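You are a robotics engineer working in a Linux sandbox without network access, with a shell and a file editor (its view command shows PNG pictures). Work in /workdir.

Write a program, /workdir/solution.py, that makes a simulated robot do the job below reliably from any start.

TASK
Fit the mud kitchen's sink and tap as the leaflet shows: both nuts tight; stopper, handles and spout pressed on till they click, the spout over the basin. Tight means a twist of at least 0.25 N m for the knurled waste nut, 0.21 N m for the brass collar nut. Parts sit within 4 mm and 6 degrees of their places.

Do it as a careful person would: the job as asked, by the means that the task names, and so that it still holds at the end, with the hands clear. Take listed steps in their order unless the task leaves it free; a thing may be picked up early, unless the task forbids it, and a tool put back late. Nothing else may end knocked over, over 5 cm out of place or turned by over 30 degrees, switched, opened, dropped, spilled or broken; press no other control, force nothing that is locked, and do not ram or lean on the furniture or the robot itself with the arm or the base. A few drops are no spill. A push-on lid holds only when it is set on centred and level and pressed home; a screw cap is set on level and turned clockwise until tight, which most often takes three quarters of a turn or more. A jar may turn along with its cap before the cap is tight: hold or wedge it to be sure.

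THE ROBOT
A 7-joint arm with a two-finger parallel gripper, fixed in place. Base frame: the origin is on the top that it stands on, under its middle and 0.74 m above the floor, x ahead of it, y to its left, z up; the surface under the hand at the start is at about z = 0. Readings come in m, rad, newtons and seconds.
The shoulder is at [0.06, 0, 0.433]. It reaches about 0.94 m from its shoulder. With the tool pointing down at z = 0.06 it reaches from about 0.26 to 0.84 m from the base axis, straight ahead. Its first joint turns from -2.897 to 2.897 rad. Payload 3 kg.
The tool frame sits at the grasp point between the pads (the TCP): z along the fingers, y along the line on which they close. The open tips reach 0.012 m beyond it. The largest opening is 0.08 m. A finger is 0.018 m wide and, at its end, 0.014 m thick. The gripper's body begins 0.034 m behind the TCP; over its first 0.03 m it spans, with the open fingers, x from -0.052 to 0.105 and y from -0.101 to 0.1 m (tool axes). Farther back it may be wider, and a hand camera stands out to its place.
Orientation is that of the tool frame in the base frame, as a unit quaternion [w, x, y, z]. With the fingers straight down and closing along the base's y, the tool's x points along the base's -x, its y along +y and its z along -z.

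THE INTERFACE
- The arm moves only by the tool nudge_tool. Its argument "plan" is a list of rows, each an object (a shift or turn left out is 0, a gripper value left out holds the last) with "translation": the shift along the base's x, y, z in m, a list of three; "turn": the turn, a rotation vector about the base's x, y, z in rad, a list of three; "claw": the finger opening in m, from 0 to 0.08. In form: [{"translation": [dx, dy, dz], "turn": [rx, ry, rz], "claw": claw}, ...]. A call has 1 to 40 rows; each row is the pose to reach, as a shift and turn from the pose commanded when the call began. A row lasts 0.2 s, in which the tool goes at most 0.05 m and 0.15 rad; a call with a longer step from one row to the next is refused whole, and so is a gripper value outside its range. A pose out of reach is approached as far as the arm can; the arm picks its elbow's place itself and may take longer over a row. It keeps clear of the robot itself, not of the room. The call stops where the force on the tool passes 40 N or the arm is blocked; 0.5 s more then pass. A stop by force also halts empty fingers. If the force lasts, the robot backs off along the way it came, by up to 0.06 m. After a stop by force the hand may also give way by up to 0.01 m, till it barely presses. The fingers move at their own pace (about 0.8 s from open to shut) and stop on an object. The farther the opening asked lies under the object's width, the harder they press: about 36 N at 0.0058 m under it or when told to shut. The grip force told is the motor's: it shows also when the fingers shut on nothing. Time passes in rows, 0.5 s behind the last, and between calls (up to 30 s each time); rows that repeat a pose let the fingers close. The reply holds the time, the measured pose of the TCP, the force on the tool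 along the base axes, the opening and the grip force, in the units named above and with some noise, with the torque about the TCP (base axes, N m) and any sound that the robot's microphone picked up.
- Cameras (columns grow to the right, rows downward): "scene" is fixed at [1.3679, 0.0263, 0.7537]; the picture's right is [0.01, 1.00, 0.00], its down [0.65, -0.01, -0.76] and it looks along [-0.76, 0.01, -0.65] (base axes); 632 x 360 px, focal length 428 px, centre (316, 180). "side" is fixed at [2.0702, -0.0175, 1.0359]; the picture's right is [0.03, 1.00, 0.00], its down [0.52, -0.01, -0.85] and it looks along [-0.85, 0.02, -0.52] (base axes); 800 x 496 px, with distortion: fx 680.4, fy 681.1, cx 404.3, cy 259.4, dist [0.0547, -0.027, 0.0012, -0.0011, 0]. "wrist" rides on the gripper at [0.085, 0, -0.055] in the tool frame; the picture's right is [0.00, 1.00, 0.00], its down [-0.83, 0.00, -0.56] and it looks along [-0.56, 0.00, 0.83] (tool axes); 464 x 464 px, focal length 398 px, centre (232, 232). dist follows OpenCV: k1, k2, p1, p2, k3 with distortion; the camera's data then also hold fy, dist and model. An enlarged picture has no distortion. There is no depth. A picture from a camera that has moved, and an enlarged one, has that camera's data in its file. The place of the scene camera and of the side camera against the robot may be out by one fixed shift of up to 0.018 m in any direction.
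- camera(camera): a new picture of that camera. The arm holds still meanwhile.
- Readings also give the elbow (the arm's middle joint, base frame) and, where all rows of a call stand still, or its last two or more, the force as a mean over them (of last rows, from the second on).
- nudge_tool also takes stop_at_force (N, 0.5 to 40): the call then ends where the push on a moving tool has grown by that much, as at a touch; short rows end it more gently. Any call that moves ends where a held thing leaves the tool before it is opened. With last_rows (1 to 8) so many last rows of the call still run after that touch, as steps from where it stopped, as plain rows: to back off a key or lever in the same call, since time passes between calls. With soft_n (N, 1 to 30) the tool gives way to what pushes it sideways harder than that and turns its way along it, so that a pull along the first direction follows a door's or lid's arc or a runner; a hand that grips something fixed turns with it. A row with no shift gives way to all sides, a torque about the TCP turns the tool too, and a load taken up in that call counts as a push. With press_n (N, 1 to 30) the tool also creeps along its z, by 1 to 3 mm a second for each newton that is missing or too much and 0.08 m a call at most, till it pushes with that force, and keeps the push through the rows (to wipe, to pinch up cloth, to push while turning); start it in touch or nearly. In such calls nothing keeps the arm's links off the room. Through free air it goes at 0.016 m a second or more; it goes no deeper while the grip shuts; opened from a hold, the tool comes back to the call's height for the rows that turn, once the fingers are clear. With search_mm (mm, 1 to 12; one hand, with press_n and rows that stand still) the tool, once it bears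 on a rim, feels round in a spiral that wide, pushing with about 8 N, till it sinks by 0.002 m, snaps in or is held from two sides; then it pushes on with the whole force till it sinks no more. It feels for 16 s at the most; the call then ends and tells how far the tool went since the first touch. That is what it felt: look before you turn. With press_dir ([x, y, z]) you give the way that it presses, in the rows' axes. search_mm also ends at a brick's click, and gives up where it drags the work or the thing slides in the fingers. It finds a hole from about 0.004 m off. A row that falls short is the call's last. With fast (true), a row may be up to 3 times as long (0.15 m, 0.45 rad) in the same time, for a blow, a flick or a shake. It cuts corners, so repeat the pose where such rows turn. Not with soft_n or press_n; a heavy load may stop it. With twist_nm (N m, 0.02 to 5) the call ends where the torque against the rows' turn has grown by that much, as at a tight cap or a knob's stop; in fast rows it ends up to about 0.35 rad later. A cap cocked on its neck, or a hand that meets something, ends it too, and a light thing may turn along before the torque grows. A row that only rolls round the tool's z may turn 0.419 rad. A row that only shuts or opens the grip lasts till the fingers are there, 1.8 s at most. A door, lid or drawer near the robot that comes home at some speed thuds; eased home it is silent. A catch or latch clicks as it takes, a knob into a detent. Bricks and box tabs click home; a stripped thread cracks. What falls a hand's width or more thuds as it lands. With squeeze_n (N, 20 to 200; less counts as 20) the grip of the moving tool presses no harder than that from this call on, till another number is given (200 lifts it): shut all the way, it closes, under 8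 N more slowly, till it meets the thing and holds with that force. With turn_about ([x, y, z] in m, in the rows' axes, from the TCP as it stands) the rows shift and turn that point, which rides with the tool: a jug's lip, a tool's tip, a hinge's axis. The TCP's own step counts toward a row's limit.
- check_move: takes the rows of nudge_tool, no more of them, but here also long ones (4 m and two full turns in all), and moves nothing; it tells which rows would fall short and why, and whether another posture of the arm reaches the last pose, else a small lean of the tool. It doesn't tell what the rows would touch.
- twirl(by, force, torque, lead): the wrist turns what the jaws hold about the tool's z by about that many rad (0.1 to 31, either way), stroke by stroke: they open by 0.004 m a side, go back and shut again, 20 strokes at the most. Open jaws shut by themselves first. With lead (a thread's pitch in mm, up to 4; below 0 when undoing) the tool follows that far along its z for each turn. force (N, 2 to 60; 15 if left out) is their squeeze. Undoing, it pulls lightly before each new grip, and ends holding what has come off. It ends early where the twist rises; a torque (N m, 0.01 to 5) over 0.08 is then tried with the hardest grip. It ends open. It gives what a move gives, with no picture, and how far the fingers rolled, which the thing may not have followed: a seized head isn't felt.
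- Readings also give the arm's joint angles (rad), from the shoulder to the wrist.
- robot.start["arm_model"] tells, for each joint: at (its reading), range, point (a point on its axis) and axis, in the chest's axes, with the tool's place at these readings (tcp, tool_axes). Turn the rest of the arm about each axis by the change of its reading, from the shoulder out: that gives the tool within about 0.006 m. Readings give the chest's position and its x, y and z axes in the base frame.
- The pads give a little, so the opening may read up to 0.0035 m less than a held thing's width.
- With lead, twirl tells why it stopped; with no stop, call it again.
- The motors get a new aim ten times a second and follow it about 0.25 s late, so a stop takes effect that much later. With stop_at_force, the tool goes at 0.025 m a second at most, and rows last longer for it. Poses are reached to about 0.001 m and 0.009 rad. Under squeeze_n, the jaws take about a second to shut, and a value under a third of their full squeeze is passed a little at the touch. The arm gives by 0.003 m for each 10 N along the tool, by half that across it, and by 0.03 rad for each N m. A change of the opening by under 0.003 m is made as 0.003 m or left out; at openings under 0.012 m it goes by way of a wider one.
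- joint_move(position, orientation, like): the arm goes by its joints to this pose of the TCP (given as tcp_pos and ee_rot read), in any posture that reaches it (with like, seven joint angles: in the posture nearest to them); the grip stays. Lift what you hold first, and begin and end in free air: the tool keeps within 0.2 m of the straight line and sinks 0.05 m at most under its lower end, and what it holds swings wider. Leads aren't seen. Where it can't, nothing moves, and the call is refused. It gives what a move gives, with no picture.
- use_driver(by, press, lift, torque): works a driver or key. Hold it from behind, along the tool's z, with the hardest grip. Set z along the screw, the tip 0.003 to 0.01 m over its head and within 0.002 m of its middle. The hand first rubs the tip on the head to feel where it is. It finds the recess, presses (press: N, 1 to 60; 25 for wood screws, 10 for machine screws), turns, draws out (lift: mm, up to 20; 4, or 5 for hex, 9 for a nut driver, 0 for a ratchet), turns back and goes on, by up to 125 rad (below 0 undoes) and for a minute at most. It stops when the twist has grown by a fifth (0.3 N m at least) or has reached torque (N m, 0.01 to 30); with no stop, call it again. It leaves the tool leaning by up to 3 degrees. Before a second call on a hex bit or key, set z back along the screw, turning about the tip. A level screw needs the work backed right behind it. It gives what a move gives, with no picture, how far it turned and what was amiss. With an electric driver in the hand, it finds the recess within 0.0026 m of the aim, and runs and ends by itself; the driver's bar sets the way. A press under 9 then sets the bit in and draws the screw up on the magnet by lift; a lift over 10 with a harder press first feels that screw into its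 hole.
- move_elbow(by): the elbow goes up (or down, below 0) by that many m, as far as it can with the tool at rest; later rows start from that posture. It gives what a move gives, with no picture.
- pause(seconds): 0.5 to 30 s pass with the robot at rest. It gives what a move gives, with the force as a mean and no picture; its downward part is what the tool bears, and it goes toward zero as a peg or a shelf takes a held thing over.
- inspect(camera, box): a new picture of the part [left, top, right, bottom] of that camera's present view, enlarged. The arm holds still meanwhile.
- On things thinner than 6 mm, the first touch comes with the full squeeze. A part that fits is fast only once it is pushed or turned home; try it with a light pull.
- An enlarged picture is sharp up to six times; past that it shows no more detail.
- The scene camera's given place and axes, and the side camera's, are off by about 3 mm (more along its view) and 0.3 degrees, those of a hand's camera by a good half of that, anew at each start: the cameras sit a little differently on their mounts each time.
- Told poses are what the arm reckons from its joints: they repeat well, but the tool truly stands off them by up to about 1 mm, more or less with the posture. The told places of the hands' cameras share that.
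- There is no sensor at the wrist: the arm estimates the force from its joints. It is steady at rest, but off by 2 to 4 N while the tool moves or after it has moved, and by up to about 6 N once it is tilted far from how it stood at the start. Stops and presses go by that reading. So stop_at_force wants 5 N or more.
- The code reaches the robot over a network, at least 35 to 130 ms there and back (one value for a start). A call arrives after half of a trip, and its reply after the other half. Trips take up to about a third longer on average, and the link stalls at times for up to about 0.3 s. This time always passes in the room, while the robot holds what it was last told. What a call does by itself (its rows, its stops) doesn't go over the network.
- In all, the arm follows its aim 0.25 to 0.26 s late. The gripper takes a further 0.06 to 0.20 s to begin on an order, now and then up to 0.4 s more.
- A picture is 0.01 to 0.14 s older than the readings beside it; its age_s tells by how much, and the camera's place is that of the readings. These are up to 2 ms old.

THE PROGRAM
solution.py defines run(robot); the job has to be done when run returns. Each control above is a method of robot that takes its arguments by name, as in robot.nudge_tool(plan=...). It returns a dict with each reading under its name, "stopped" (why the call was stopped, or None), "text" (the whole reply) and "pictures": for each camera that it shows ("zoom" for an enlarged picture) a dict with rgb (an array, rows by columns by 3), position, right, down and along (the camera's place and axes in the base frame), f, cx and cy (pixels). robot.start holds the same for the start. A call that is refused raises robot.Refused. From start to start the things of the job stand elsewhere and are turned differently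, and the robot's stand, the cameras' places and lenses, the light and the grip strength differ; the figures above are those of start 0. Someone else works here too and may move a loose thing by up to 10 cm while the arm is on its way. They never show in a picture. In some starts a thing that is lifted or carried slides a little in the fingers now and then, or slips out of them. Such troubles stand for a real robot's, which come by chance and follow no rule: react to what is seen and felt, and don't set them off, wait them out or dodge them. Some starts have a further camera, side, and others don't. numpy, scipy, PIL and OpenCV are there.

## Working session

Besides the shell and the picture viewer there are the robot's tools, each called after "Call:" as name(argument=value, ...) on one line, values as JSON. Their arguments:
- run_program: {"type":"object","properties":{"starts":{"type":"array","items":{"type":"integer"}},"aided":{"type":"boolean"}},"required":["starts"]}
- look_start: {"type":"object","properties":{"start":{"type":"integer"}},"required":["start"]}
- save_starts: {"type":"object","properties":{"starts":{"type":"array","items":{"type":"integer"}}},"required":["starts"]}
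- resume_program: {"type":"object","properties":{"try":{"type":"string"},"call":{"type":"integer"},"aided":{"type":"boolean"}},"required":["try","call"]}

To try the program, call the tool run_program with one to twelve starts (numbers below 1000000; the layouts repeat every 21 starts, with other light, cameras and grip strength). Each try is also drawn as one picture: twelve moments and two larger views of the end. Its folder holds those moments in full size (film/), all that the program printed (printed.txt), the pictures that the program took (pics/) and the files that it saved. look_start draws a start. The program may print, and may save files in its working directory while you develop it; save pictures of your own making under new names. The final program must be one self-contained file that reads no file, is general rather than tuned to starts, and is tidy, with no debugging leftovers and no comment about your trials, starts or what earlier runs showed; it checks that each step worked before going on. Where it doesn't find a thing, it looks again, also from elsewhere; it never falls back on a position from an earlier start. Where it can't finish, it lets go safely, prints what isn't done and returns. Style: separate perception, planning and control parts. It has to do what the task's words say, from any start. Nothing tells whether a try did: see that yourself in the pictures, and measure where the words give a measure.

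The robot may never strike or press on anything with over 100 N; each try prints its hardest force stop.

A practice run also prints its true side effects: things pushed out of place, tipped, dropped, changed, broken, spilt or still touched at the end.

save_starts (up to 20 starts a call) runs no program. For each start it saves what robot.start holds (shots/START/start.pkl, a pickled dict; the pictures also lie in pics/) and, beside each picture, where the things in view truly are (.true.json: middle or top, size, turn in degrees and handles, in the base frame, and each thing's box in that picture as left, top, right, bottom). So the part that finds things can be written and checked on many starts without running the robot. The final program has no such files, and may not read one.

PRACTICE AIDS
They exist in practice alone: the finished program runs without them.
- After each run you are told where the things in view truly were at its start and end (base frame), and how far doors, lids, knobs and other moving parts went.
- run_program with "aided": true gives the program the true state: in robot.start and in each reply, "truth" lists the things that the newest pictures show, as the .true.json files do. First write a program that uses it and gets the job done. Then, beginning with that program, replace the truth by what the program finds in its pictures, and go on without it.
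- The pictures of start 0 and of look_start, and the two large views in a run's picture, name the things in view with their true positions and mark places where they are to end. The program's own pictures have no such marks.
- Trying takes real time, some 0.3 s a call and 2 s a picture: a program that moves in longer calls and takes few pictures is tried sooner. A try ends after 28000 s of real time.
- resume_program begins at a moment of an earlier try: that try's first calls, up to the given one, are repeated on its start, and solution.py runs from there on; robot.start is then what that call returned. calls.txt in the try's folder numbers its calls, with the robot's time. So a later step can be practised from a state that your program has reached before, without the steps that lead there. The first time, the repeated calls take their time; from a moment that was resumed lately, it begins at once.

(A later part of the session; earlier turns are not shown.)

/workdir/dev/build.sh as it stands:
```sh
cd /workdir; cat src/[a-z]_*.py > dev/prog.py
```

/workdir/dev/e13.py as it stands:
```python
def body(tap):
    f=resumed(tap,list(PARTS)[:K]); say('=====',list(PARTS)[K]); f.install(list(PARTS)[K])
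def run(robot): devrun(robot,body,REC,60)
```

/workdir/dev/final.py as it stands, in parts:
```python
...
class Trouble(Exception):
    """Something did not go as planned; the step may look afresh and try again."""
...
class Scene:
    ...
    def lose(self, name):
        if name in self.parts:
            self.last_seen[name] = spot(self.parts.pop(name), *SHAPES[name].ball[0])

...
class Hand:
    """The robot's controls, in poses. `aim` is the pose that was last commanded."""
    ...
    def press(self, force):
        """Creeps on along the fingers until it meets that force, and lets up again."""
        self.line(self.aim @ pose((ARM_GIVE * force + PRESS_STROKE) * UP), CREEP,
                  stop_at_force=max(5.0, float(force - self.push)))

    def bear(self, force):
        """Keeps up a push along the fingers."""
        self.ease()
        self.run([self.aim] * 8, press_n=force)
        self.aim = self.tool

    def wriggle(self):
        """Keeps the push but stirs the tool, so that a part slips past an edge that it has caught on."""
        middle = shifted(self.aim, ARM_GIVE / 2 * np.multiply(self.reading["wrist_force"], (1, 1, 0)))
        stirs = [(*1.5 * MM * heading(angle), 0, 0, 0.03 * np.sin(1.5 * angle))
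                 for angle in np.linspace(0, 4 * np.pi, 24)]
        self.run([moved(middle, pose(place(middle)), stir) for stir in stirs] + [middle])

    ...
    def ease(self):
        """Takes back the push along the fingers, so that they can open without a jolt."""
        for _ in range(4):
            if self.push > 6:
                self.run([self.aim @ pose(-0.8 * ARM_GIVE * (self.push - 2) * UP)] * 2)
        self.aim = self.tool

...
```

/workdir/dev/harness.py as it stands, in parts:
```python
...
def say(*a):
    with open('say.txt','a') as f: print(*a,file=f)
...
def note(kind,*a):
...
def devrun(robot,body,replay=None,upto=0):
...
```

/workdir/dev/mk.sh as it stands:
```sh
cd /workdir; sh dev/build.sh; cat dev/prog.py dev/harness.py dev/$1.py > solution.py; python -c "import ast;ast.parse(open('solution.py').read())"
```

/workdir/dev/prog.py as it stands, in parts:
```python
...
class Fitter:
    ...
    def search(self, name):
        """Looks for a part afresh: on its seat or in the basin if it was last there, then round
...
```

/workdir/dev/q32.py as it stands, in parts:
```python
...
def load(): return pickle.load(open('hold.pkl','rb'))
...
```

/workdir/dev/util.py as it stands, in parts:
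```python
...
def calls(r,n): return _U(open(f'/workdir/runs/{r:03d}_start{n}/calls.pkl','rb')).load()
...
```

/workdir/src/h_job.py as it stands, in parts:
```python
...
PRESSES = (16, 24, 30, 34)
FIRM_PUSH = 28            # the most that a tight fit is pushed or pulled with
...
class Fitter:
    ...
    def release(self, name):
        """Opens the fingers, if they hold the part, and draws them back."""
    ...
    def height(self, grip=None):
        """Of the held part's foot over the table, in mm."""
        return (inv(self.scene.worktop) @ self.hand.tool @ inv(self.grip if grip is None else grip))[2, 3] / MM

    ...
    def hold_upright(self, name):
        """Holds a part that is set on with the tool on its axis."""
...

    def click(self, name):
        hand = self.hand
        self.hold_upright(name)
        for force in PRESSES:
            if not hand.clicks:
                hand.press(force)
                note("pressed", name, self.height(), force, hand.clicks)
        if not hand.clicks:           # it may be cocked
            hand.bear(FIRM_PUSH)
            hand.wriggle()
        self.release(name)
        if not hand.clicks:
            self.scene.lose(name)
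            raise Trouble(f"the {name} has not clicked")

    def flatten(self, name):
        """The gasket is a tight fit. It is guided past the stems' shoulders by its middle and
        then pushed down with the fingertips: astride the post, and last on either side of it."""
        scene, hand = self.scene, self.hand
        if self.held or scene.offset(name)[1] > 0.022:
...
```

```bash
cd /workdir; python - <<'EOF'
import glob,re,collections
cnt=collections.Counter()
for f in sorted(glob.glob('runs/0[4-6]*/say.txt')):
    part=None; L=open(f).read().split('\n')
    for i,l in enumerate(L):
        if l.startswith('====='): part=l[6:]
        if 'heard' in l:
            s=re.search(r'heard: (\S+(?: \S+)?)',l).group(1)
            opt=re.search(r'\{.*?\}',l); opt=re.sub(r'[0-9.]+','',opt.group(0)) if opt else ''
            nxt=L[i+1][:12] if i+1<len(L) else ''
            nxt=re.sub(r'[0-9.]+','',' '.join(L[i+1].split()[:3]))[:24]
            cnt[(part,s,l.split()[1],opt,nxt)]+=1
for k,v in sorted(cnt.items(),key=str): print(v,k)
EOF
sh dev/mk.sh r1
```

```text
2 ('blue handle', 'snap stopped', 'nudge', "{'press_n': , 'search_mm': , 'press_dir': [, , -]}", '*  set')
1 ('blue handle', 'snap stopped', 'nudge', "{'press_n': , 'search_mm': }", '*  set')
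4 ('blue handle', 'snap stopped', 'nudge', "{'stop_at_force': npfloat()}", '*  clicked')
7 ('blue handle', 'snap stopped', 'nudge', "{'stop_at_force': }", '*  clicked')
6 ('blue handle', 'snap stopped', 'nudge', "{'stop_at_force': }", '*  pressed')
48 ('blue handle', 'snap stopped', 'nudge', "{'stop_at_force': }", '*  set')
8 ('blue handle', 'snap', 'nudge', "{'press_n': }", '*  clicked')
1 ('blue handle', 'thud', 'nudge', '', ' nudge ')
2 ('bridge', 'thud', 'nudge', '', ' nudge ')
1 ('collar nut', 'thud stopped', 'nudge', '', '# a move')
1 ('collar nut', 'thud', 'nudge', '', ' nudge ')
2 ('gasket', 'thud', 'nudge', '', ' nudge ')
6 ('red handle', 'snap stopped', 'nudge', "{'stop_at_force': npfloat()}", '*  clicked')
18 ('red handle', 'snap stopped', 'nudge', "{'stop_at_force': }", '*  clicked')
21 ('red handle', 'snap stopped', 'nudge', "{'stop_at_force': }", '*  pressed')
11 ('red handle', 'snap stopped', 'nudge', "{'stop_at_force': }", '*  set')
19 ('red handle', 'snap', 'nudge', "{'press_n': }", '*  clicked')
1 ('red handle', 'thud', 'nudge', '', ' nudge ')
1 ('seal', 'thud', 'nudge', '', ' nudge ')
1 ('spout', 'pop', 'nudge', '', ' nudge ')
2 ('spout', 'snap stopped', 'nudge', "{'press_n': }", '*  clicked')
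11 ('spout', 'snap stopped', 'nudge', "{'stop_at_force': npfloat()}", '*  clicked')
21 ('spout', 'snap stopped', 'nudge', "{'stop_at_force': }", '*  clicked')
22 ('spout', 'snap stopped', 'nudge', "{'stop_at_force': }", '*  pressed')
1 ('spout', 'snap stopped', 'nudge', "{'stop_at_force': }", '*  set')
15 ('spout', 'snap', 'nudge', "{'press_n': }", '*  clicked')
1 ('stopper', 'pop', 'nudge', '', ' nudge ')
2 ('stopper', 'snap stopped', 'nudge', "{'press_n': , 'search_mm': , 'press_dir': [, , -]}", '*  set')
1 ('stopper', 'snap stopped', 'nudge', "{'press_n': , 'search_mm': }", '*  set')
1 ('stopper', 'snap stopped', 'nudge', "{'press_n': }", '*  clicked')
11 ('stopper', 'snap stopped', 'nudge', "{'stop_at_force': npfloat()}", '*  clicked')
18 ('stopper', 'snap stopped', 'nudge', "{'stop_at_force': }", '*  clicked')
21 ('stopper', 'snap stopped', 'nudge', "{'stop_at_force': }", '*  pressed')
9 ('stopper', 'snap stopped', 'nudge', "{'stop_at_force': }", '*  set')
20 ('stopper', 'snap', 'nudge', "{'press_n': }", '*  clicked')
10 ('stopper', 'thud stopped', 'nudge', '', '# a move')
1 ('stopper', 'thud', 'nudge', '', ' nudge ')
1 ('waste nut', 'thud stopped', 'nudge', '', '# a move')
1 ('waste nut', 'thud', 'nudge', '', ' nudge ')
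1 (None, 'snap', 'nudge', '', 'clicks ')
1 (None, 'thud stopped', 'nudge', '', 'EV bridge TROUBLE')
```

Call:
run_program(starts=[20])

```text
start 20: the program ran to its end; ended at 1073 s after 464 calls; force stops 0; side effects: none; picture: runs/073_start20/film.png
truly, at the start (base frame, m): small steel basin middle [0.473, -0.749, 0.031], turned 93.0 degrees; red waste seal middle [0.324, -0.679, 0.018], turned 78.0 degrees; black tap gasket middle [0.333, -0.105, 0.023], turned 93.0 degrees; chrome tap bridge middle [0.419, -0.064, 0.01], turned 94.0 degrees; knurled waste nut middle [0.2, -0.692, 0.009], turned 85.0 degrees; black sink stopper middle [0.33, -0.792, 0.015], turned 104.0 degrees; brass collar nut middle [0.424, -0.198, 0.007], turned 114.0 degrees; red tap handle middle [0.519, -0.106, 0.013], turned 79.0 degrees; blue tap handle middle [0.512, 0.048, 0.013], turned 131.0 degrees; swan neck spout middle [0.281, -0.048, 0.069], turned 3.0 degrees
truly, at the end (base frame, m): small steel basin middle [0.432, -0.399, 0.067], turned 25.0 degrees; red waste seal middle [0.434, -0.4, 0.041], turned 50.0 degrees; black tap gasket middle [0.299, -0.401, 0.097], turned 90.0 degrees; chrome tap bridge middle [0.298, -0.4, 0.109], turned 90.0 degrees; knurled waste nut middle [0.434, -0.4, 0.052], turned -27.0 degrees; black sink stopper middle [0.434, -0.4, 0.069], turned 126.0 degrees; brass collar nut middle [0.298, -0.4, 0.126], turned -43.0 degrees; red tap handle middle [0.298, -0.458, 0.135], turned 0.0 degrees; blue tap handle middle [0.298, -0.342, 0.135], turned 90.0 degrees; swan neck spout middle [0.339, -0.4, 0.193], turned 90.0 degrees; leaflet middle [0.012, -0.386, 0.133], turned 92.0 degrees; tap parts board middle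 [0.311, -0.086, 0.015], turned 93.0 degrees
```

```bash
cd /workdir; cp dev/final.py solution.py; d=runs/$(ls runs | tail -1); echo $d; sed -n '/===== blue handle/,$p' $d/say.txt | cut -c1-250
```

```text
runs/073_start20
===== blue handle
   390 nudge 4  t946 [ 279.3 -440.5  246.1] F [0.3, -1.3, -1.2] w 0.06 q3 -0.15 q5 0.05
   391 nudge 22  t951 [510.4  48.3  79.4] F [0.4, -0.3, 1.5] w 0.06 q3 0.05 q5 -0.24
* 393 confirm blue handle sup 0.67 col 0.92 [511.8  48.2   0. ] d [ 0.4 -0.5  0. ] r [0.    0.    0.002]
   394 nudge 5 {'stop_at_force': 10} t954 [511.2  48.5  59.6] F [-1.3, -0.8, 0.3] w 0.06 q3 0.03 q5 -0.25
   395 nudge 9 {'stop_at_force': 10} t957 [511.3  48.4  19.9] F [0.6, -0.3, -0.4] w 0.06 q3 0.00 q5 -0.25
* 397 confirm blue handle sup 0.55 col 0.96 [512.3  48.1   0. ] d [ 0.4 -0.4  0. ] r [ 0.     0.    -0.001]
   398 nudge 4  t960 [511.2  48.3  19.9] F [0.6, -0.3, -0.4] w 0.0323 q3 0.00 q5 -0.25
   399 nudge 6  t962 [511.2  47.6  60.1] F [-0.9, -0.7, -0.4] w 0.0323 q3 0.03 q5 -0.24
* 401 confirm blue handle sup 0.61 col 0.99 [512.1  47.4  39.9] d [-0.2  0.1 -0.1] r [-0.002 -0.    -0.   ]
   402 nudge 19  t969 [ 297.7 -340.6  195.1] F [-1.2, -0.8, -1.9] w 0.032 q3 -0.26 q5 0.10
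   403 joint 0  t970 [ 297.4 -341.1  194.9] F [-0.3, -1.1, -0.2] w 0.032 q3 -0.03 q5 0.01
   404 nudge 2  t971 [ 297.3 -341.   168.5] F [-0.2, -1.9, 0.5] w 0.032 q3 -0.03 q5 0.03
* 406 confirm blue handle sup 0.65 col 0.96 [ 297.8 -341.5  149. ] d [-0.1  0.2  0.1] r [ 0.001  0.001 -0.   ]
   407 nudge 1 {'stop_at_force': 7} t974 [ 298.3 -341.4  165.6] F [-2.0, -1.5, -1.0] w 0.032 q3 -0.04 q5 0.01
   408 nudge 1 {'stop_at_force': 7} t975 [ 297.4 -341.8  161.9] F [-0.2, -0.1, -1.9] w 0.032 q3 -0.03 q5 0.02
   409 nudge 1 {'stop_at_force': 7} t976 [ 297.3 -341.6  158.5] F [0.6, -0.4, -0.6] w 0.032 q3 -0.03 q5 0.02
   410 nudge 1 {'stop_at_force': 7} t977 [ 297.3 -341.7  155.4] F [0.1, -0.3, 0.3] w 0.032 q3 -0.03 q5 0.02
   411 nudge 5 {'stop_at_force': 7} t978 [ 297.9 -342.   142.1] F [0.1, -0.6, -2.6] w 0.032 q3 -0.03 q5 0.03 heard: snap stopped in row 5: the force on the tool changed by as much as was asked; the commanded pose now lies on the row's line, as far al
* 411 set on blue handle 122.5455 [ 0.125 -0.341 -0.955]
   412 nudge 4  t980 [ 297.9 -342.   142.9] F [-0.9, -1.5, 0.0] w 0.06 q3 -0.03 q5 0.03
   413 nudge 11 {'stop_at_force': 15} t983 [ 297.7 -341.4  192.9] F [-1.2, 0.2, -1.3] w 0.06 q3 -0.05 q5 0.01
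   414 nudge 1  t984 [ 297.8 -341.6  193.2] F [-1.2, 0.1, -1.4] w 0.06 q3 -0.05 q5 0.01
   415 nudge 2  t985 [ 278.2 -324.4  246.7] F [-0.1, -1.1, -0.2] w 0.08 q3 -0.07 q5 -0.01
* 417 confirm blue handle sup 0.74 col 0.88 [ 298.2 -342.   121.7] d [ 0.2  0.1 -0.8] r [0.005 0.002 0.   ]
* 417 inspect blue handle [ 0.    -0.     0.006] True 1
# the blue handle is fitted
===== spout
   418 nudge 4  t988 [ 278.4 -324.6  246.4] F [-0.2, -1.1, -0.4] w 0.05 q3 -0.07 q5 -0.01
   419 nudge 27  t995 [324.6 -56.2 158.1] F [-2.3, 0.2, 3.6] w 0.05 q3 0.37 q5 -0.26
   420 joint 0  t996 [324.  -55.9 158.3] F [-3.1, 0.5, 3.7] w 0.05 q3 0.01 q5 -0.14
* 422 confirm spout sup 0.77 col 1.00 [278.9  -4.8  10.4] d [-1.1  0.3 -0. ] r [-0.    -0.     0.001]
   423 nudge 4 {'stop_at_force': 10} t1000 [309.8 -55.3 144.7] F [-1.5, 0.8, 3.9] w 0.05 q3 0.01 q5 -0.15
   424 nudge 8 {'stop_at_force': 10} t1002 [281.3 -56.2 116.2] F [-1.8, 0.5, 2.8] w 0.05 q3 -0.00 q5 -0.17
* 426 confirm spout sup 0.74 col 0.97 [278.8  -4.6  10.4] d [-0.2 -0.  -0. ] r [ 0.     0.    -0.001]
   427 nudge 4  t1006 [281.6 -55.9 116.4] F [-1.7, 0.4, 3.2] w 0.0147 q3 -0.00 q5 -0.17
   428 nudge 5  t1007 [281.3 -55.5 156.7] F [-2.1, 0.7, 2.4] w 0.0147 q3 0.01 q5 -0.16
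* 430 confirm spout sup 0.85 col 1.00 [278.1  -4.1  51.3] d [-0.3 -0.5  0.4] r [-0.002  0.002  0.002]
   431 nudge 19  t1015 [ 358.4 -379.   297.5] F [-1.9, 0.7, 4.3] w 0.0147 q3 -0.32 q5 -1.55
   432 joint 0  t1016 [ 358.3 -378.9  297.4] F [-2.4, 0.4, 4.5] w 0.0147 q3 -0.32 q5 -1.55
   433 nudge 5  t1018 [ 346.1 -399.6  272.8] F [-2.2, 0.2, 3.6] w 0.0147 q3 -0.37 q5 -1.84
* 435 confirm spout sup 0.85 col 1.00 [ 297.7 -400.1  165.7] d [-0.1 -0.1 -0.1] r [ 0.001 -0.001  0.003]
* 435 seen shift 0.9093 155 [-0.335 -0.058  0.   ]
   436 nudge 1 {'stop_at_force': 7} t1021 [ 346.2 -400.   269.6] F [-1.9, -0.1, 4.6] w 0.0147 q3 -0.37 q5 -1.85
   437 nudge 1 {'stop_at_force': 7} t1022 [ 346.4 -400.2  266.4] F [-1.3, 0.3, 4.2] w 0.0147 q3 -0.37 q5 -1.86
   438 nudge 1 {'stop_at_force': 7} t1022 [ 345.7 -399.9  262.9] F [-2.3, 0.0, 4.5] w 0.0147 q3 -0.37 q5 -1.87
   439 nudge 1 {'stop_at_force': 7} t1023 [ 346.  -399.3  259.1] F [-2.8, -1.4, 3.0] w 0.0147 q3 -0.37 q5 -1.89
   440 nudge 6 {'stop_at_force': 7} t1025 [ 346.5 -399.6  241.6] F [-1.2, 0.4, 5.5] w 0.0147 q3 -0.36 q5 -1.95 stopped in row 6: the force on the tool changed by as much as was asked; the commanded pose now lies on the row's line, as far along as the
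* 440 set on spout 134.4822 [ 0.566 -0.185 -1.518]
   441 nudge 4  t1027 [ 345.9 -399.3  252.2] F [-3.1, -0.2, 4.8] w 0.0447 q3 -0.37 q5 -1.92
   442 nudge 10 {'stop_at_force': 15} t1029 [ 345.5 -363.7  287.1] F [-3.1, 0.3, 4.4] w 0.0447 q3 -0.35 q5 -1.77
   443 nudge 40  t1039 [ 296.7 -399.5  307.6] F [-1.9, 0.0, 2.2] w 0.0498 q3 -0.43 q5 -0.55
   444 nudge 17  t1043 [ 300.  -400.7  297. ] F [-1.2, -0.7, 0.2] w 0.0498 q3 -0.47 q5 -0.02
   445 joint 0  t1044 [ 299.8 -400.6  297.2] F [-1.2, -1.1, 0.6] w 0.0498 q3 -0.05 q5 0.00
   446 nudge 1  t1045 [ 300.5 -400.   277. ] F [-1.2, -1.7, 0.7] w 0.0498 q3 -0.05 q5 0.01
* 448 confirm spout sup 0.85 col 1.00 [ 299.  -400.2  134.6] d [0.7 0.1 0.4] r [-0.002  0.058  0.006]
   449 nudge 1  t1048 [ 309.  -400.1  277. ] F [-0.5, -0.6, 0.7] w 0.0498 q3 -0.04 q5 -0.08
* 451 confirm spout sup 0.82 col 1.00 [ 298.7 -400.   134.6] d [-0.3  0.3 -0. ] r [ 0.     0.005 -0.002]
   452 nudge 5 {'stop_at_force': 10} t1051 [ 307.8 -400.   257. ] F [-1.0, 0.0, 1.3] w 0.0498 q3 -0.05 q5 -0.08
   453 nudge 9 {'stop_at_force': 10} t1054 [ 306.  -399.7  217.5] F [-1.3, -0.1, 0.7] w 0.0498 q3 0.02 q5 -0.11
* 455 confirm spout sup 0.86 col 0.93 [ 298.8 -399.8  134.8] d [0.1 0.1 0.2] r [ 0.003 -0.    -0.   ]
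   456 nudge 4  t1057 [ 306.  -399.7  217.6] F [-1.6, -0.5, 0.5] w 0.016 q3 0.02 q5 -0.12
   457 nudge 7 {'stop_at_force': 15} t1059 [ 300.5 -399.9  217.6] F [2.9, 0.3, 1.6] w 0.016 q3 0.04 q5 -0.01
   458 nudge 16 {'stop_at_force': 14.415657318168273} t1062 [ 301.7 -399.9  216.1] F [4.4, -1.1, -0.1] w 0.016 q3 0.04 q5 -0.02 heard: snap stopped in row 11: the force on the tool changed by as much as was asked; the commanded pose now lies on the r
* 458 pressed spout 133.2717 16 1
   459 nudge 4  t1064 [ 299.4 -400.   217.1] F [0.3, -0.8, 0.4] w 0.046 q3 0.03 q5 -0.02
   460 nudge 11 {'stop_at_force': 15} t1067 [ 299.6 -399.5  266.4] F [-0.9, -1.2, -1.1] w 0.046 q3 0.03 q5 -0.01
   461 nudge 5  t1069 [ 301.3 -388.1  290.5] F [-1.5, -0.5, -0.5] w 0.046 q3 0.03 q5 -0.01
   462 nudge 13  t1072 [ 296.1 -318.1  386.3] F [-0.8, -1.3, -1.4] w 0.08 q3 0.20 q5 0.10
* 464 confirm spout sup 0.80 col 1.00 [ 297.8 -400.7  134.8] d [-0.3 -0.5 -0.1] r [-0.019  0.007 -0.008]
* 464 inspect spout [0.001 0.001 0.02 ] True 1
# the spout is fitted
real time 813
```

```bash
cd /workdir; cmp solution.py dev/final.py && echo same; for f in $(grep -l "heard: pop" runs/*/say.txt); do echo "#### $f"; grep -B7 -A6 "heard: pop" $f | cut -c1-220; done; echo; grep -rho "heard: [a-z, ]*" runs/*/say.txt | sed 's/ stopped.*//' | sort | uniq -c
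```

```text
same
#### runs/054_start8/say.txt
* 232 confirm stopper sup 0.73 col 0.97 [451.6 433.5  54.2] d [-1.2 -2.4  3.1] r [ 0.069 -0.021  0.   ]
   233 nudge 5  t510 [451.9 434.6 141.1] F [-1.1, 1.9, -2.2] w 0.0479 q3 0.01 q5 -0.01
* 235 confirm stopper sup 0.72 col 0.91 [451.5 433.1  53.9] d [-0.4  0.1 -0.3] r [ 0.01  -0.016 -0.   ]
   236 nudge 3  t513 [452.2 433.4 120.4] F [-0.4, 1.3, 0.4] w 0.0479 q3 0.02 q5 -0.01
   237 nudge 8 {'stop_at_force': 10} t515 [451.8 433.2  80.6] F [-0.5, 0.5, 0.1] w 0.0479 q3 0.02 q5 0.02
* 239 confirm stopper sup 0.69 col 0.89 [450.3 433.   54.7] d [-0.   1.2  0.8] r [-0.017  0.015  0.   ]
   240 nudge 1  t517 [450.9 433.8  81.8] F [-0.3, 0.2, -1.0] w 0.0479 q3 -0.01 q5 0.00
   241 nudge 4  t519 [450.5 433.4  81.8] F [-0.3, 1.2, -1.2] w 0.0149 q3 -0.01 q5 0.00 heard: pop
   242 nudge 1  t520 [449.9 433.4  81.9] F [1.4, 0.1, -0.8] w 0.0149 q3 -0.01 q5 0.00
   243 nudge 8 {'press_n': 12} t522 [450.2 433.6  81.4] F [-2.2, -4.9, 10.8] w 0.0149 q3 -0.00 q5 0.01 heard: snap
* 243 clicked stopper 54.2685 12 2
   244 nudge 2  t523 [450.2 433.6  81.4] F [-0.6, -3.1, 6.1] w 0.0149 q3 -0.00 q5 0.01
   245 nudge 2  t524 [450.2 433.6  81.4] F [0.2, -2.3, 3.8] w 0.0149 q3 -0.00 q5 0.00
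   246 nudge 4  t526 [449.9 434.4  79.8] F [-0.9, 0.7, -0.6] w 0.0449 q3 0.00 q5 0.00
#### runs/057_start15/say.txt
* 404 confirm spout sup 0.82 col 1.00 [ 529.  -107.2  166. ] d [-0.1 -0.  -0.1] r [-0.    -0.     0.001]
   405 nudge 1 {'stop_at_force': 7} t920 [562.2 -71.9 270.5] F [-0.7, -1.4, 1.4] w 0.0148 q3 -0.33 q5 -1.80
   406 nudge 1 {'stop_at_force': 7} t921 [562.7 -71.9 267.5] F [-0.7, -1.6, 1.2] w 0.0148 q3 -0.33 q5 -1.79
   407 nudge 1 {'stop_at_force': 7} t922 [562.7 -72.7 263.7] F [-0.8, -2.5, 1.9] w 0.0148 q3 -0.33 q5 -1.83
   408 nudge 1 {'stop_at_force': 7} t923 [562.8 -72.5 260. ] F [-0.6, -1.4, 1.0] w 0.0148 q3 -0.33 q5 -1.82
   409 nudge 6 {'stop_at_force': 7} t925 [563.2 -71.7 240.5] F [-4.0, -1.7, -1.7] w 0.0148 q3 -0.32 q5 -1.88 heard: snap stopped in row 6: the force on the tool changed by as much as was asked; the commanded pose now lie
* 409 set on spout 133.1114 [ 0.47   0.443 -2.889]
   410 nudge 4  t926 [563.2 -72.1 252.1] F [-1.1, -2.0, 0.1] w 0.0448 q3 -0.33 q5 -1.84 heard: pop
   411 nudge 10 {'stop_at_force': 15} t929 [537.4 -46.8 286.6] F [0.3, -2.0, -0.5] w 0.0448 q3 -0.30 q5 -1.71
   412 nudge 40  t938 [ 528.5 -107.1  305.8] F [-0.9, -0.7, 0.8] w 0.05 q3 -0.35 q5 -0.46
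   413 nudge 15  t942 [ 530.9 -106.2  296. ] F [0.1, 0.5, 0.6] w 0.05 q3 -0.36 q5 0.01
   414 joint 0  t943 [ 530.9 -106.2  296.2] F [0.2, 0.6, 0.6] w 0.05 q3 -0.36 q5 0.01
   415 nudge 1  t944 [ 530.9 -105.9  275.7] F [-0.4, 0.2, 0.5] w 0.05 q3 -0.36 q5 0.04
* 417 confirm spout sup 0.87 col 1.00 [ 529.9 -106.7  133.3] d [ 0.8 -0.5  0.4] r [ 0.006  0.04  -0.178]

      2 heard: pop
    321 heard: snap
     23 heard: thud
```

```bash
cd /workdir; for f in runs/0[4-7]*/say.txt; do awk -v f=$f '/^=====/{p=$2} p=="spout" && /heard: snap/{s=$0; getline; if ($0 ~ /set on/) {print f; print s; print $0; for(i=0;i<16;i++){getline; print}}}' $f; done | cut -c1-200
```

```text
runs/057_start15/say.txt
   409 nudge 6 {'stop_at_force': 7} t925 [563.2 -71.7 240.5] F [-4.0, -1.7, -1.7] w 0.0148 q3 -0.32 q5 -1.88 heard: snap stopped in row 6: the force on the tool changed by as much as was asked; the co
* 409 set on spout 133.1114 [ 0.47   0.443 -2.889]
   410 nudge 4  t926 [563.2 -72.1 252.1] F [-1.1, -2.0, 0.1] w 0.0448 q3 -0.33 q5 -1.84 heard: pop
   411 nudge 10 {'stop_at_force': 15} t929 [537.4 -46.8 286.6] F [0.3, -2.0, -0.5] w 0.0448 q3 -0.30 q5 -1.71
   412 nudge 40  t938 [ 528.5 -107.1  305.8] F [-0.9, -0.7, 0.8] w 0.05 q3 -0.35 q5 -0.46
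   413 nudge 15  t942 [ 530.9 -106.2  296. ] F [0.1, 0.5, 0.6] w 0.05 q3 -0.36 q5 0.01
   414 joint 0  t943 [ 530.9 -106.2  296.2] F [0.2, 0.6, 0.6] w 0.05 q3 -0.36 q5 0.01
   415 nudge 1  t944 [ 530.9 -105.9  275.7] F [-0.4, 0.2, 0.5] w 0.05 q3 -0.36 q5 0.04
* 417 confirm spout sup 0.87 col 1.00 [ 529.9 -106.7  133.3] d [ 0.8 -0.5  0.4] r [ 0.006  0.04  -0.178]
   418 nudge 3  t947 [ 536.4 -101.5  276.1] F [-1.9, -0.2, 0.7] w 0.05 q3 -0.36 q5 0.00
* 420 confirm spout sup 0.83 col 1.00 [ 529.4 -106.7  133.3] d [-0.4  0.4 -0. ] r [-0.     0.     0.001]
   421 nudge 3  t950 [ 535.6 -102.6  256.1] F [-1.1, 0.4, 0.7] w 0.05 q3 -0.35 q5 0.03
   422 nudge 8 {'stop_at_force': 10} t952 [ 534.  -103.   216.4] F [-0.6, 0.4, 2.5] w 0.05 q3 -0.33 q5 0.09
* 424 confirm spout sup 0.87 col 0.93 [ 530.3 -106.2  133.3] d [ 1.1 -0.1  0. ] r [ 0. -0. -0.]
   425 nudge 4  t956 [ 534.1 -103.4  216.4] F [-0.4, 0.1, 2.6] w 0.0159 q3 -0.33 q5 0.09
   426 nudge 6 {'stop_at_force': 15} t958 [ 529.9 -105.7  216.2] F [3.0, 2.1, -1.0] w 0.0159 q3 -0.28 q5 0.14
   427 nudge 16 {'stop_at_force': 17.042842028810313} t961 [ 530.  -106.5  215. ] F [0.3, -0.2, 0.6] w 0.0159 q3 -0.28 q5 0.14 heard: snap stopped in row 14: the force on the tool changed by as much a
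* 427 clicked spout 131.9791 16 2
```

```bash
cd /workdir; python - <<'EOF'
import pickle
d=pickle.load(open('runs/073_start20/calls.pkl','rb'))
for n,k,r in d['calls']:
    if isinstance(r,dict) and r.get('heard'): print(n,repr(r['heard']))
print([ (n,list(r.keys())) for n,k,r in d['calls'] if n=='camera'][0])
print([ r['text'] for n,k,r in d['calls'] if n=='camera'][0])
EOF
cat > solution.py <<'EOF'
import numpy as np
def show(tag, r):
    print(tag, np.round(r["tcp_pos"], 4), np.round(r["wrist_force"], 1), r["gripper_width"], "| heard:", repr(r.get("heard")), "| stopped:", str(r.get("stopped"))[:60])
def run(robot):
    show("start", robot.start)
    show("open", robot.nudge_tool(plan=[{"translation": [0, 0, 0.0106], "claw": 0.0447}] * 4))
EOF
```

```text
nudge_tool 'snap'
nudge_tool 'snap'
nudge_tool 'snap'
nudge_tool 'snap'
('camera', ['stopped', 'text', 'taken', 'pictures'])
taken
```

Call:
resume_program(try="070_start20", call=419)

```text
start 20: the program ran to its end; ended at 985 s after 1 calls; force stops 0; side effects: none; picture: runs/074_start20/film.png
truly, at the start (base frame, m): small steel basin middle [0.473, -0.749, 0.031], turned 93.0 degrees; red waste seal middle [0.324, -0.679, 0.018], turned 78.0 degrees; black tap gasket middle [0.333, -0.105, 0.023], turned 93.0 degrees; chrome tap bridge middle [0.419, -0.064, 0.01], turned 94.0 degrees; knurled waste nut middle [0.2, -0.692, 0.009], turned 85.0 degrees; black sink stopper middle [0.33, -0.792, 0.015], turned 104.0 degrees; brass collar nut middle [0.424, -0.198, 0.007], turned 114.0 degrees; red tap handle middle [0.519, -0.106, 0.013], turned 79.0 degrees; blue tap handle middle [0.512, 0.048, 0.013], turned 131.0 degrees; swan neck spout middle [0.281, -0.048, 0.069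], turned 3.0 degrees
truly, at the end (base frame, m): small steel basin middle [0.434, -0.399, 0.067], turned 96.0 degrees; red waste seal middle [0.434, -0.4, 0.041], turned 144.0 degrees; black tap gasket middle [0.298, -0.401, 0.097], turned 89.0 degrees; chrome tap bridge middle [0.298, -0.399, 0.109], turned 90.0 degrees; knurled waste nut middle [0.434, -0.4, 0.052], turned 25.0 degrees; black sink stopper middle [0.434, -0.4, 0.069], turned 127.0 degrees; brass collar nut middle [0.298, -0.4, 0.126], turned -40.0 degrees; red tap handle middle [0.298, -0.458, 0.135], turned 0.0 degrees; blue tap handle middle [0.298, -0.342, 0.135], turned 90.0 degrees; swan neck spout middle [0.342, -0.4, 0.194], turned 91.0 degrees; leaflet middle [0.012, -0.386, 0.133], turned 92.0 degrees; ribbed seal rest middle [0.315, -0.684, 0.008], turned 74.0 degrees; tap parts board middle [0.31, -0.086, 0.015], turned 93.0 degrees
start [ 0.3471 -0.3985  0.2411] [1.3 0.9 0.4] 0.0147 | heard: 'snap' | stopped: stopped in row 6: the force on the tool changed by as much a
open [ 0.3463 -0.3993  0.2531] [-2.9  0.7  4.6] 0.0447 | heard: 'pop' | stopped: None
```

```bash
cd /workdir; cp dev/final.py solution.py; cat runs/$(ls runs | tail -1)/printed.txt; grep -n "clicks" src/*.py; grep -n "^import\|^from" src/*.py; cat dev/final.sh dev/mk13.sh
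```

```text
start [ 0.3471 -0.3985  0.2411] [1.3 0.9 0.4] 0.0147 | heard: 'snap' | stopped: stopped in row 6: the force on the tool changed by as much a
open [ 0.3463 -0.3993  0.2531] [-2.9  0.7  4.6] 0.0447 | heard: 'pop' | stopped: None
src/g_control.py:23:        self.clicks = 0
src/g_control.py:47:        self.clicks += any(sound in str(self.reading.get("heard", "")) for sound in ("snap", "click"))
src/h_job.py:357:            if not hand.clicks:
src/h_job.py:359:                note("pressed", name, self.height(), force, hand.clicks)
src/h_job.py:360:        if not hand.clicks:           # it may be cocked
src/h_job.py:364:        if not hand.clicks:
src/h_job.py:447:            self.hand.clicks = 0
src/a_geometry.py:11:import itertools
src/a_geometry.py:12:from dataclasses import dataclass, field
src/a_geometry.py:13:from functools import cached_property
src/a_geometry.py:15:import cv2
src/a_geometry.py:16:import numpy as np
src/a_geometry.py:17:from scipy.ndimage import gaussian_filter1d
src/a_geometry.py:18:from scipy.optimize import least_squares
src/a_geometry.py:19:from scipy.spatial.transform import Rotation
cd /workdir; sh dev/build.sh; python - <<'PY'
import re,ast
src=open('dev/prog.py').read()
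out=''.join(l for l in src.splitlines(True) if not re.match(r'\s*note\(',l))
ast.parse(out); open('dev/final.py','w').write(out)
tree=ast.parse(out)
used={n.id for n in ast.walk(tree) if isinstance(n,ast.Name) and isinstance(n.ctx,ast.Load)}|{n.attr for n in ast.walk(tree) if isinstance(n,ast.Attribute) and isinstance(n.ctx,ast.Load)}|set(re.findall(r'"(\w+)"',out))
defs=[n.name for n in ast.walk(tree) if isinstance(n,(ast.FunctionDef,ast.ClassDef))]
defs+=[t.id for n in tree.body if isinstance(n,ast.Assign) for x in n.targets for t in ast.walk(x) if isinstance(t,ast.Name)]
defs+=[n.attr for n in ast.walk(tree) if isinstance(n,ast.Attribute) and isinstance(n.ctx,ast.Store)]
defs+=[(a.asname or a.name).split('.')[0] for n in tree.body if isinstance(n,(ast.Import,ast.ImportFrom)) for a in n.names]
print('unused:',sorted({d for d in defs if d not in used and not d.startswith('__') and d!='run'}))
for f in ast.walk(tree):
    if isinstance(f,ast.FunctionDef):
        st={n.id for n in ast.walk(f) if isinstance(n,ast.Name) and isinstance(n.ctx,ast.Store)}|{a.arg for a in f.args.args}
        ld={n.id for n in ast.walk(f) if isinstance(n,ast.Name) and isinstance(n.ctx,ast.Load)}
        u=st-ld-{'_','self'}
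        if u: print('unused in',f.name,u)
print('long:',[i+1 for i,l in enumerate(out.splitlines()) if len(l)>120],'lines',out.count('\n'),'note' in out)
PY
cd /workdir; sh dev/build.sh; (cat dev/prog.py dev/harness.py; echo "K=$2; REC='/workdir/runs/$1/calls.pkl'"; cat dev/e13.py) > solution.py
```

```bash
cd /workdir; grep -c "not clicked" runs/*/say.txt runs/*/printed.txt | grep -v ":0"; for f in $(grep -l "not clicked" runs/0[5-7]*/say.txt | tail -3); do echo "### $f"; grep -m1 -B22 -A14 "not clicked" $f | cut -c1-190; done; grep -n "def seat" -A32 src/e_planning.py; grep -n "def best_seat" -A25 src/e_planning.py; grep -n "def grip_to_fix" -A22 src/e_planning.py; cat dev/e13.py
```

```text
runs/034_start0/say.txt:3
runs/060_start25/say.txt:2
runs/034_start0/printed.txt:3
### runs/060_start25/say.txt
   417 nudge 1 {'stop_at_force': 7} t965 [ 345.3 -399.5  260. ] F [-0.1, -2.2, 1.4] w 0.0146 q3 -0.20 q5 -1.87
   418 nudge 6 {'stop_at_force': 7} t967 [ 346.  -399.7  241.3] F [0.0, -1.6, 3.7] w 0.0146 q3 -0.20 q5 -1.92 stopped in row 6: the force on the tool changed by as much as was asked; the com
* 418 set on spout 134.4606 [ 0.047 -0.22  -1.539]
   419 nudge 4  t969 [ 346.  -399.1  252. ] F [-0.8, -1.4, 1.8] w 0.0446 q3 -0.20 q5 -1.89
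   420 nudge 11 {'stop_at_force': 15} t972 [ 345.6 -363.6  286.9] F [-1.4, -0.7, 1.1] w 0.0446 q3 -0.17 q5 -1.74
   421 nudge 1  t973 [ 344.6 -365.   286.8] F [-1.5, -1.4, 1.8] w 0.0497 q3 -0.18 q5 -1.72
   422 nudge 18  t977 [ 299.5 -400.8  277.1] F [-1.2, 0.0, -0.4] w 0.0497 q3 -0.29 q5 0.01
* 424 confirm spout sup 0.76 col 1.00 [ 296.3 -400.5  139.2] d [-0.7  0.1  4.8] r [ 0.015  0.02  -0.169]
   425 nudge 3  t980 [ 300.5 -403.1  281.8] F [-1.2, -2.0, 1.2] w 0.0497 q3 -0.30 q5 -0.00
* 427 confirm spout sup 0.74 col 1.00 [ 296.  -400.3  139.2] d [-0.3  0.2 -0. ] r [-0.  0.  0.]
   428 nudge 3  t982 [ 300.6 -402.9  262.4] F [-0.4, -0.5, 1.0] w 0.0497 q3 -0.30 q5 0.02
   429 nudge 8 {'stop_at_force': 10} t985 [ 299.8 -401.9  222.4] F [-0.9, -3.2, 0.5] w 0.0497 q3 -0.28 q5 0.08
* 431 confirm spout sup 0.81 col 0.96 [ 295.7 -400.3  139.2] d [-0.3 -0.1 -0. ] r [ 0. -0. -0.]
   432 nudge 4  t988 [ 299.8 -401.9  222.3] F [-2.8, -2.2, 2.6] w 0.015 q3 -0.28 q5 0.08
   433 nudge 3 {'stop_at_force': 15} t989 [ 298.4 -400.4  222.2] F [-2.5, -1.5, 0.1] w 0.015 q3 -0.26 q5 0.09
   434 nudge 16 {'stop_at_force': 15.891992544134206} t992 [ 298.6 -400.6  222.4] F [-0.6, -0.1, 2.6] w 0.015 q3 -0.26 q5 0.09 stopped in row 10: the force on the tool changed by as much as 
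   435 nudge 19 {'stop_at_force': 21.397425215448706} t995 [ 298.7 -400.8  222.5] F [-1.6, -0.5, 1.1] w 0.015 q3 -0.26 q5 0.09 stopped in row 12: the force on the tool changed by as much as 
   436 nudge 22 {'stop_at_force': 28.895802212593363} t998 [ 298.5 -400.8  222.2] F [0.0, -0.6, -0.6] w 0.015 q3 -0.26 q5 0.10 stopped in row 16: the force on the tool changed by as much as 
   437 nudge 24 {'stop_at_force': 34.59638929748897} t1003 [ 298.8 -400.8  222.1] F [-1.3, 0.5, 3.1] w 0.0151 q3 -0.26 q5 0.10 stopped in row 19: the force on the tool changed by as much as 
* 437 clicked spout 138.9991 34 0
   438 nudge 4  t1005 [ 299.  -400.4  221.7] F [-0.9, -2.6, 0.1] w 0.0451 q3 -0.26 q5 0.10
   439 nudge 11 {'stop_at_force': 15} t1008 [ 298.8 -399.9  271.6] F [-1.6, 0.0, 1.5] w 0.0451 q3 -0.28 q5 0.02
# the spout has not clicked; trying again
   440 nudge 8 {'stop_at_force': 28} t1010 [ 299.3 -400.6  312.1] F [-1.1, -0.8, 0.1] w 0.0451 q3 -0.28 q5 -0.02
   441 nudge 1  t1011 [ 298.7 -401.7  297.1] F [-0.5, -1.1, 0.1] w 0.0501 q3 -0.28 q5 -0.02
   442 nudge 1  t1012 [ 298.3 -400.7  281.2] F [-1.3, 0.1, -0.4] w 0.0501 q3 -0.29 q5 -0.00
* 444 confirm spout sup 0.77 col 1.00 [ 296.3 -400.5  138.7] d [-0.1 -0.2 -0.2] r [-0.004  0.01  -0.021]
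   445 nudge 3  t1015 [ 299.4 -401.   261.2] F [-0.9, -0.9, -0.6] w 0.0501 q3 -0.28 q5 0.01
   446 nudge 8 {'stop_at_force': 10} t1017 [ 299.  -400.5  221.4] F [0.7, -1.6, 1.9] w 0.0501 q3 -0.27 q5 0.07
* 448 confirm spout sup 0.83 col 0.98 [ 296.2 -400.8  138.6] d [-0.1 -0.3 -0.1] r [-0.002 -0.002  0.   ]
   449 nudge 4  t1020 [ 299.  -400.5  221.6] F [0.7, -1.5, 1.8] w 0.0151 q3 -0.27 q5 0.07
   450 nudge 1 {'stop_at_force': 15} t1021 [ 298.5 -400.3  221.5] F [-1.5, 0.1, 1.0] w 0.0151 q3 -0.27 q5 0.08
   451 nudge 16 {'stop_at_force': 15.008830632217988} t1024 [ 298.8 -401.   221.4] F [0.3, -0.7, 4.2] w 0.0151 q3 -0.26 q5 0.09 stopped in row 11: the force on the tool changed by as much as
   452 nudge 19 {'stop_at_force': 19.79801442184136} t1027 [ 298.6 -401.2  221.2] F [-1.3, -1.2, 3.9] w 0.0151 q3 -0.27 q5 0.09 stopped in row 13: the force on the tool changed by as much as
   453 nudge 22 {'stop_at_force': 26.09781623057277} t1031 [ 298.7 -401.2  221.1] F [-1.5, -0.2, 3.7] w 0.0151 q3 -0.27 q5 0.09 stopped in row 16: the force on the tool changed by as much as
   454 nudge 24 {'stop_at_force': 30.302217768951234} t1035 [ 298.7 -401.4  221. ] F [-1.6, 2.4, 4.8] w 0.0151 q3 -0.27 q5 0.09 stopped in row 19: the force on the tool changed by as much as
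* 454 clicked spout 138.1043 34 0
448:    def seat(self, start, scene, name, grip):
449-        """Of the part's like poses on its seat, the one that suits the arm best; None if none does."""
450-        turns = np.arange(0, 2 * np.pi - 0.01, SHAPES[name].period or np.pi / 8)
451-        cant = pose(turn=PARTS[name].cant * unit(np.cross(place(grip), UP)))
452-        seats = [scene.seat(name, PARTS[name].set_on) @ level((0, 0, 0), turn) @ cant for turn in turns]
453-        return self.best_seat(start, scene, name, grip, seats, 0)
454-
455-    def best_seat(self, start, scene, name, grip, seats, gap):
456-        part = PARTS[name]
457-        rise = (part.over - part.set_on) * MM + HOVER
458-        efforts = self.effort(start, [seat @ grip for seat in seats])
459-        options = [(effort, [shifted(seat @ grip, height * UP) for height in (0.004, rise)])
460-                   for effort, seat in zip(efforts, seats)]
461-        opening = part.width if name == "basin" else part.opening
462-        best = self.choose(options, hand_skin(opening * MM), scene.solids(name), gap)
463-        return None if best is None else seats[best]
455:    def best_seat(self, start, scene, name, grip, seats, gap):
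456-        part = PARTS[name]
457-        rise = (part.over - part.set_on) * MM + HOVER
458-        efforts = self.effort(start, [seat @ grip for seat in seats])
459-        options = [(effort, [shifted(seat @ grip, height * UP) for height in (0.004, rise)])
460-                   for effort, seat in zip(efforts, seats)]
461-        opening = part.width if name == "basin" else part.opening
462-        best = self.choose(options, hand_skin(opening * MM), scene.solids(name), gap)
463-        return None if best is None else seats[best]
374:    def grip_to_fix(self, start, scene, name):
375-        choices = [(cost, grip) for cost, grip in grips(name) if is_upright(name, grip)]
376-        return self.grip(start, scene, name, choices, lambda tool, grip: True)
377-
378-    def grip_to_set_on(self, start, scene, name):
379-        def reaches_seat(tool, grip):
380-            return self.seat(tool, scene, name, settled(name, grip)) is not None
381-
382-        def turns_freely(tool, grip):
383-            skin = carry(shifted(tool, 5 * MM * UP) @ inv(settled(name, grip)), SHAPES[name].skin())
384-            return distance_to(scene.solids(name), skin, 0.01).min() > 3 * MM and reaches_seat(tool, grip)
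385-
386-        if scene.parts[name][2, 2] < np.cos(0.5):
387-            choices = self.fallen_grips(scene, name) if name in ("basin", "spout") else []
388-            return self.grip(start, scene, name, choices, reaches_seat)
389-        grip = self.grip(start, scene, name, grips(name), reaches_seat)
390-        return self.grip(start, scene, name, skewed_grips(name), turns_freely) if grip is None else grip
391-
392-    def grip_to_set_down(self, start, scene, name):
393-        choices = [(cost + 5 * ways_to_set_down(name, grip)[0].min(), grip)
394-                   for cost, grip in self.fallen_grips(scene, name)]
395-        return self.grip(start, scene, name, choices, lambda tool, grip: self.rest(scene, name, grip) is not None)
396-
def body(tap):
    f=resumed(tap,list(PARTS)[:K]); say('=====',list(PARTS)[K]); f.install(list(PARTS)[K])
def run(robot): devrun(robot,body,REC,60)
```

```bash
cd /workdir; cp dev/final.py dev/final_070.py; python - <<'EOF'
def sub(path, a, b):
    s=open(path).read(); assert s.count(a)==1,(path,a,s.count(a)); open(path,'w').write(s.replace(a,b))
sub('src/g_control.py','        self.clicks = 0\n','        self.clicked = False      # whether a push fit has snapped home and not popped apart since\n')
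sub('src/g_control.py','''        self.clicks += any(sound in str(self.reading.get("heard", "")) for sound in ("snap", "click"))
''','''        heard = str(self.reading.get("heard", ""))
        self.clicked = (self.clicked or "snap" in heard or "click" in heard) and "pop" not in heard
''')
sub('src/h_job.py','''    def click(self, name):
        hand = self.hand
        self.hold_upright(name)
        for force in PRESSES:
            if not hand.clicks:
                hand.press(force)
                note("pressed", name, self.height(), force, hand.clicks)
        if not hand.clicks:           # it may be cocked
            hand.bear(FIRM_PUSH)
            hand.wriggle()
        self.release(name)
        if not hand.clicks:
            self.scene.lose(name)
            raise Trouble(f"the {name} has not clicked")
''','''    def click(self, name):
        """Presses a part until it clicks. One that does not stays in the fingers, to be set on anew."""
        hand = self.hand
        self.hold_upright(name)
        for force in PRESSES:
            if not hand.clicked:
                hand.press(force)
                note("pressed", name, self.height(), force, hand.clicked)
        if not hand.clicked:          # it may be cocked
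            hand.bear(FIRM_PUSH)
            hand.wriggle()
            hand.ease()
        if not hand.clicked:
            raise Trouble(f"the {name} has not clicked")
        self.release(name)
        if not hand.clicked:
            self.scene.lose(name)
            raise Trouble(f"the {name} has come off again")
''')
sub('src/h_job.py','self.hand.clicks = 0','self.hand.clicked = False')
EOF
cat > dev/r3.py <<'EOF'
# fault injection: the first snap of each push fit goes unheard
_run=run
_inst=Fitter.install
DEAF=[False]
def _install(s,name): say('=====',name); DEAF[0]=True; _inst(s,name)
Fitter.install=_install
_call=Hand.call
def _c(s,control,**k):
    before=s.clicked
    r=_call(s,control,**k)
    if DEAF[0] and 'snap' in str(s.reading.get('heard','')):
        DEAF[0]=False; s.clicked=before; say('#### snap ignored')
    return r
Hand.call=_c
def body(tap): _run(tap)
def run(robot): devrun(robot,body)
EOF
sh dev/final.sh; diff dev/final_070.py dev/final.py; sh dev/mk.sh r3
```

```text
unused: []
long: [] lines 2178 False
1521c1521
<         self.clicks = 0
---
>         self.clicked = False      # whether a push fit has snapped home and not popped apart since
1545c1545,1546
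<         self.clicks += any(sound in str(self.reading.get("heard", "")) for sound in ("snap", "click"))
---
>         heard = str(self.reading.get("heard", ""))
>         self.clicked = (self.clicked or "snap" in heard or "click" in heard) and "pop" not in heard
2022a2024
>         """Presses a part until it clicks. One that does not stays in the fingers, to be set on anew."""
2026c2028
<             if not hand.clicks:
---
>             if not hand.clicked:
2028c2030
<         if not hand.clicks:           # it may be cocked
---
>         if not hand.clicked:          # it may be cocked
2030a2033,2035
>             hand.ease()
>         if not hand.clicked:
>             raise Trouble(f"the {name} has not clicked")
2032c2037
<         if not hand.clicks:
---
>         if not hand.clicked:
2034c2039
<             raise Trouble(f"the {name} has not clicked")
---
>             raise Trouble(f"the {name} has come off again")
2112c2117
<             self.hand.clicks = 0
---
>             self.hand.clicked = False
```

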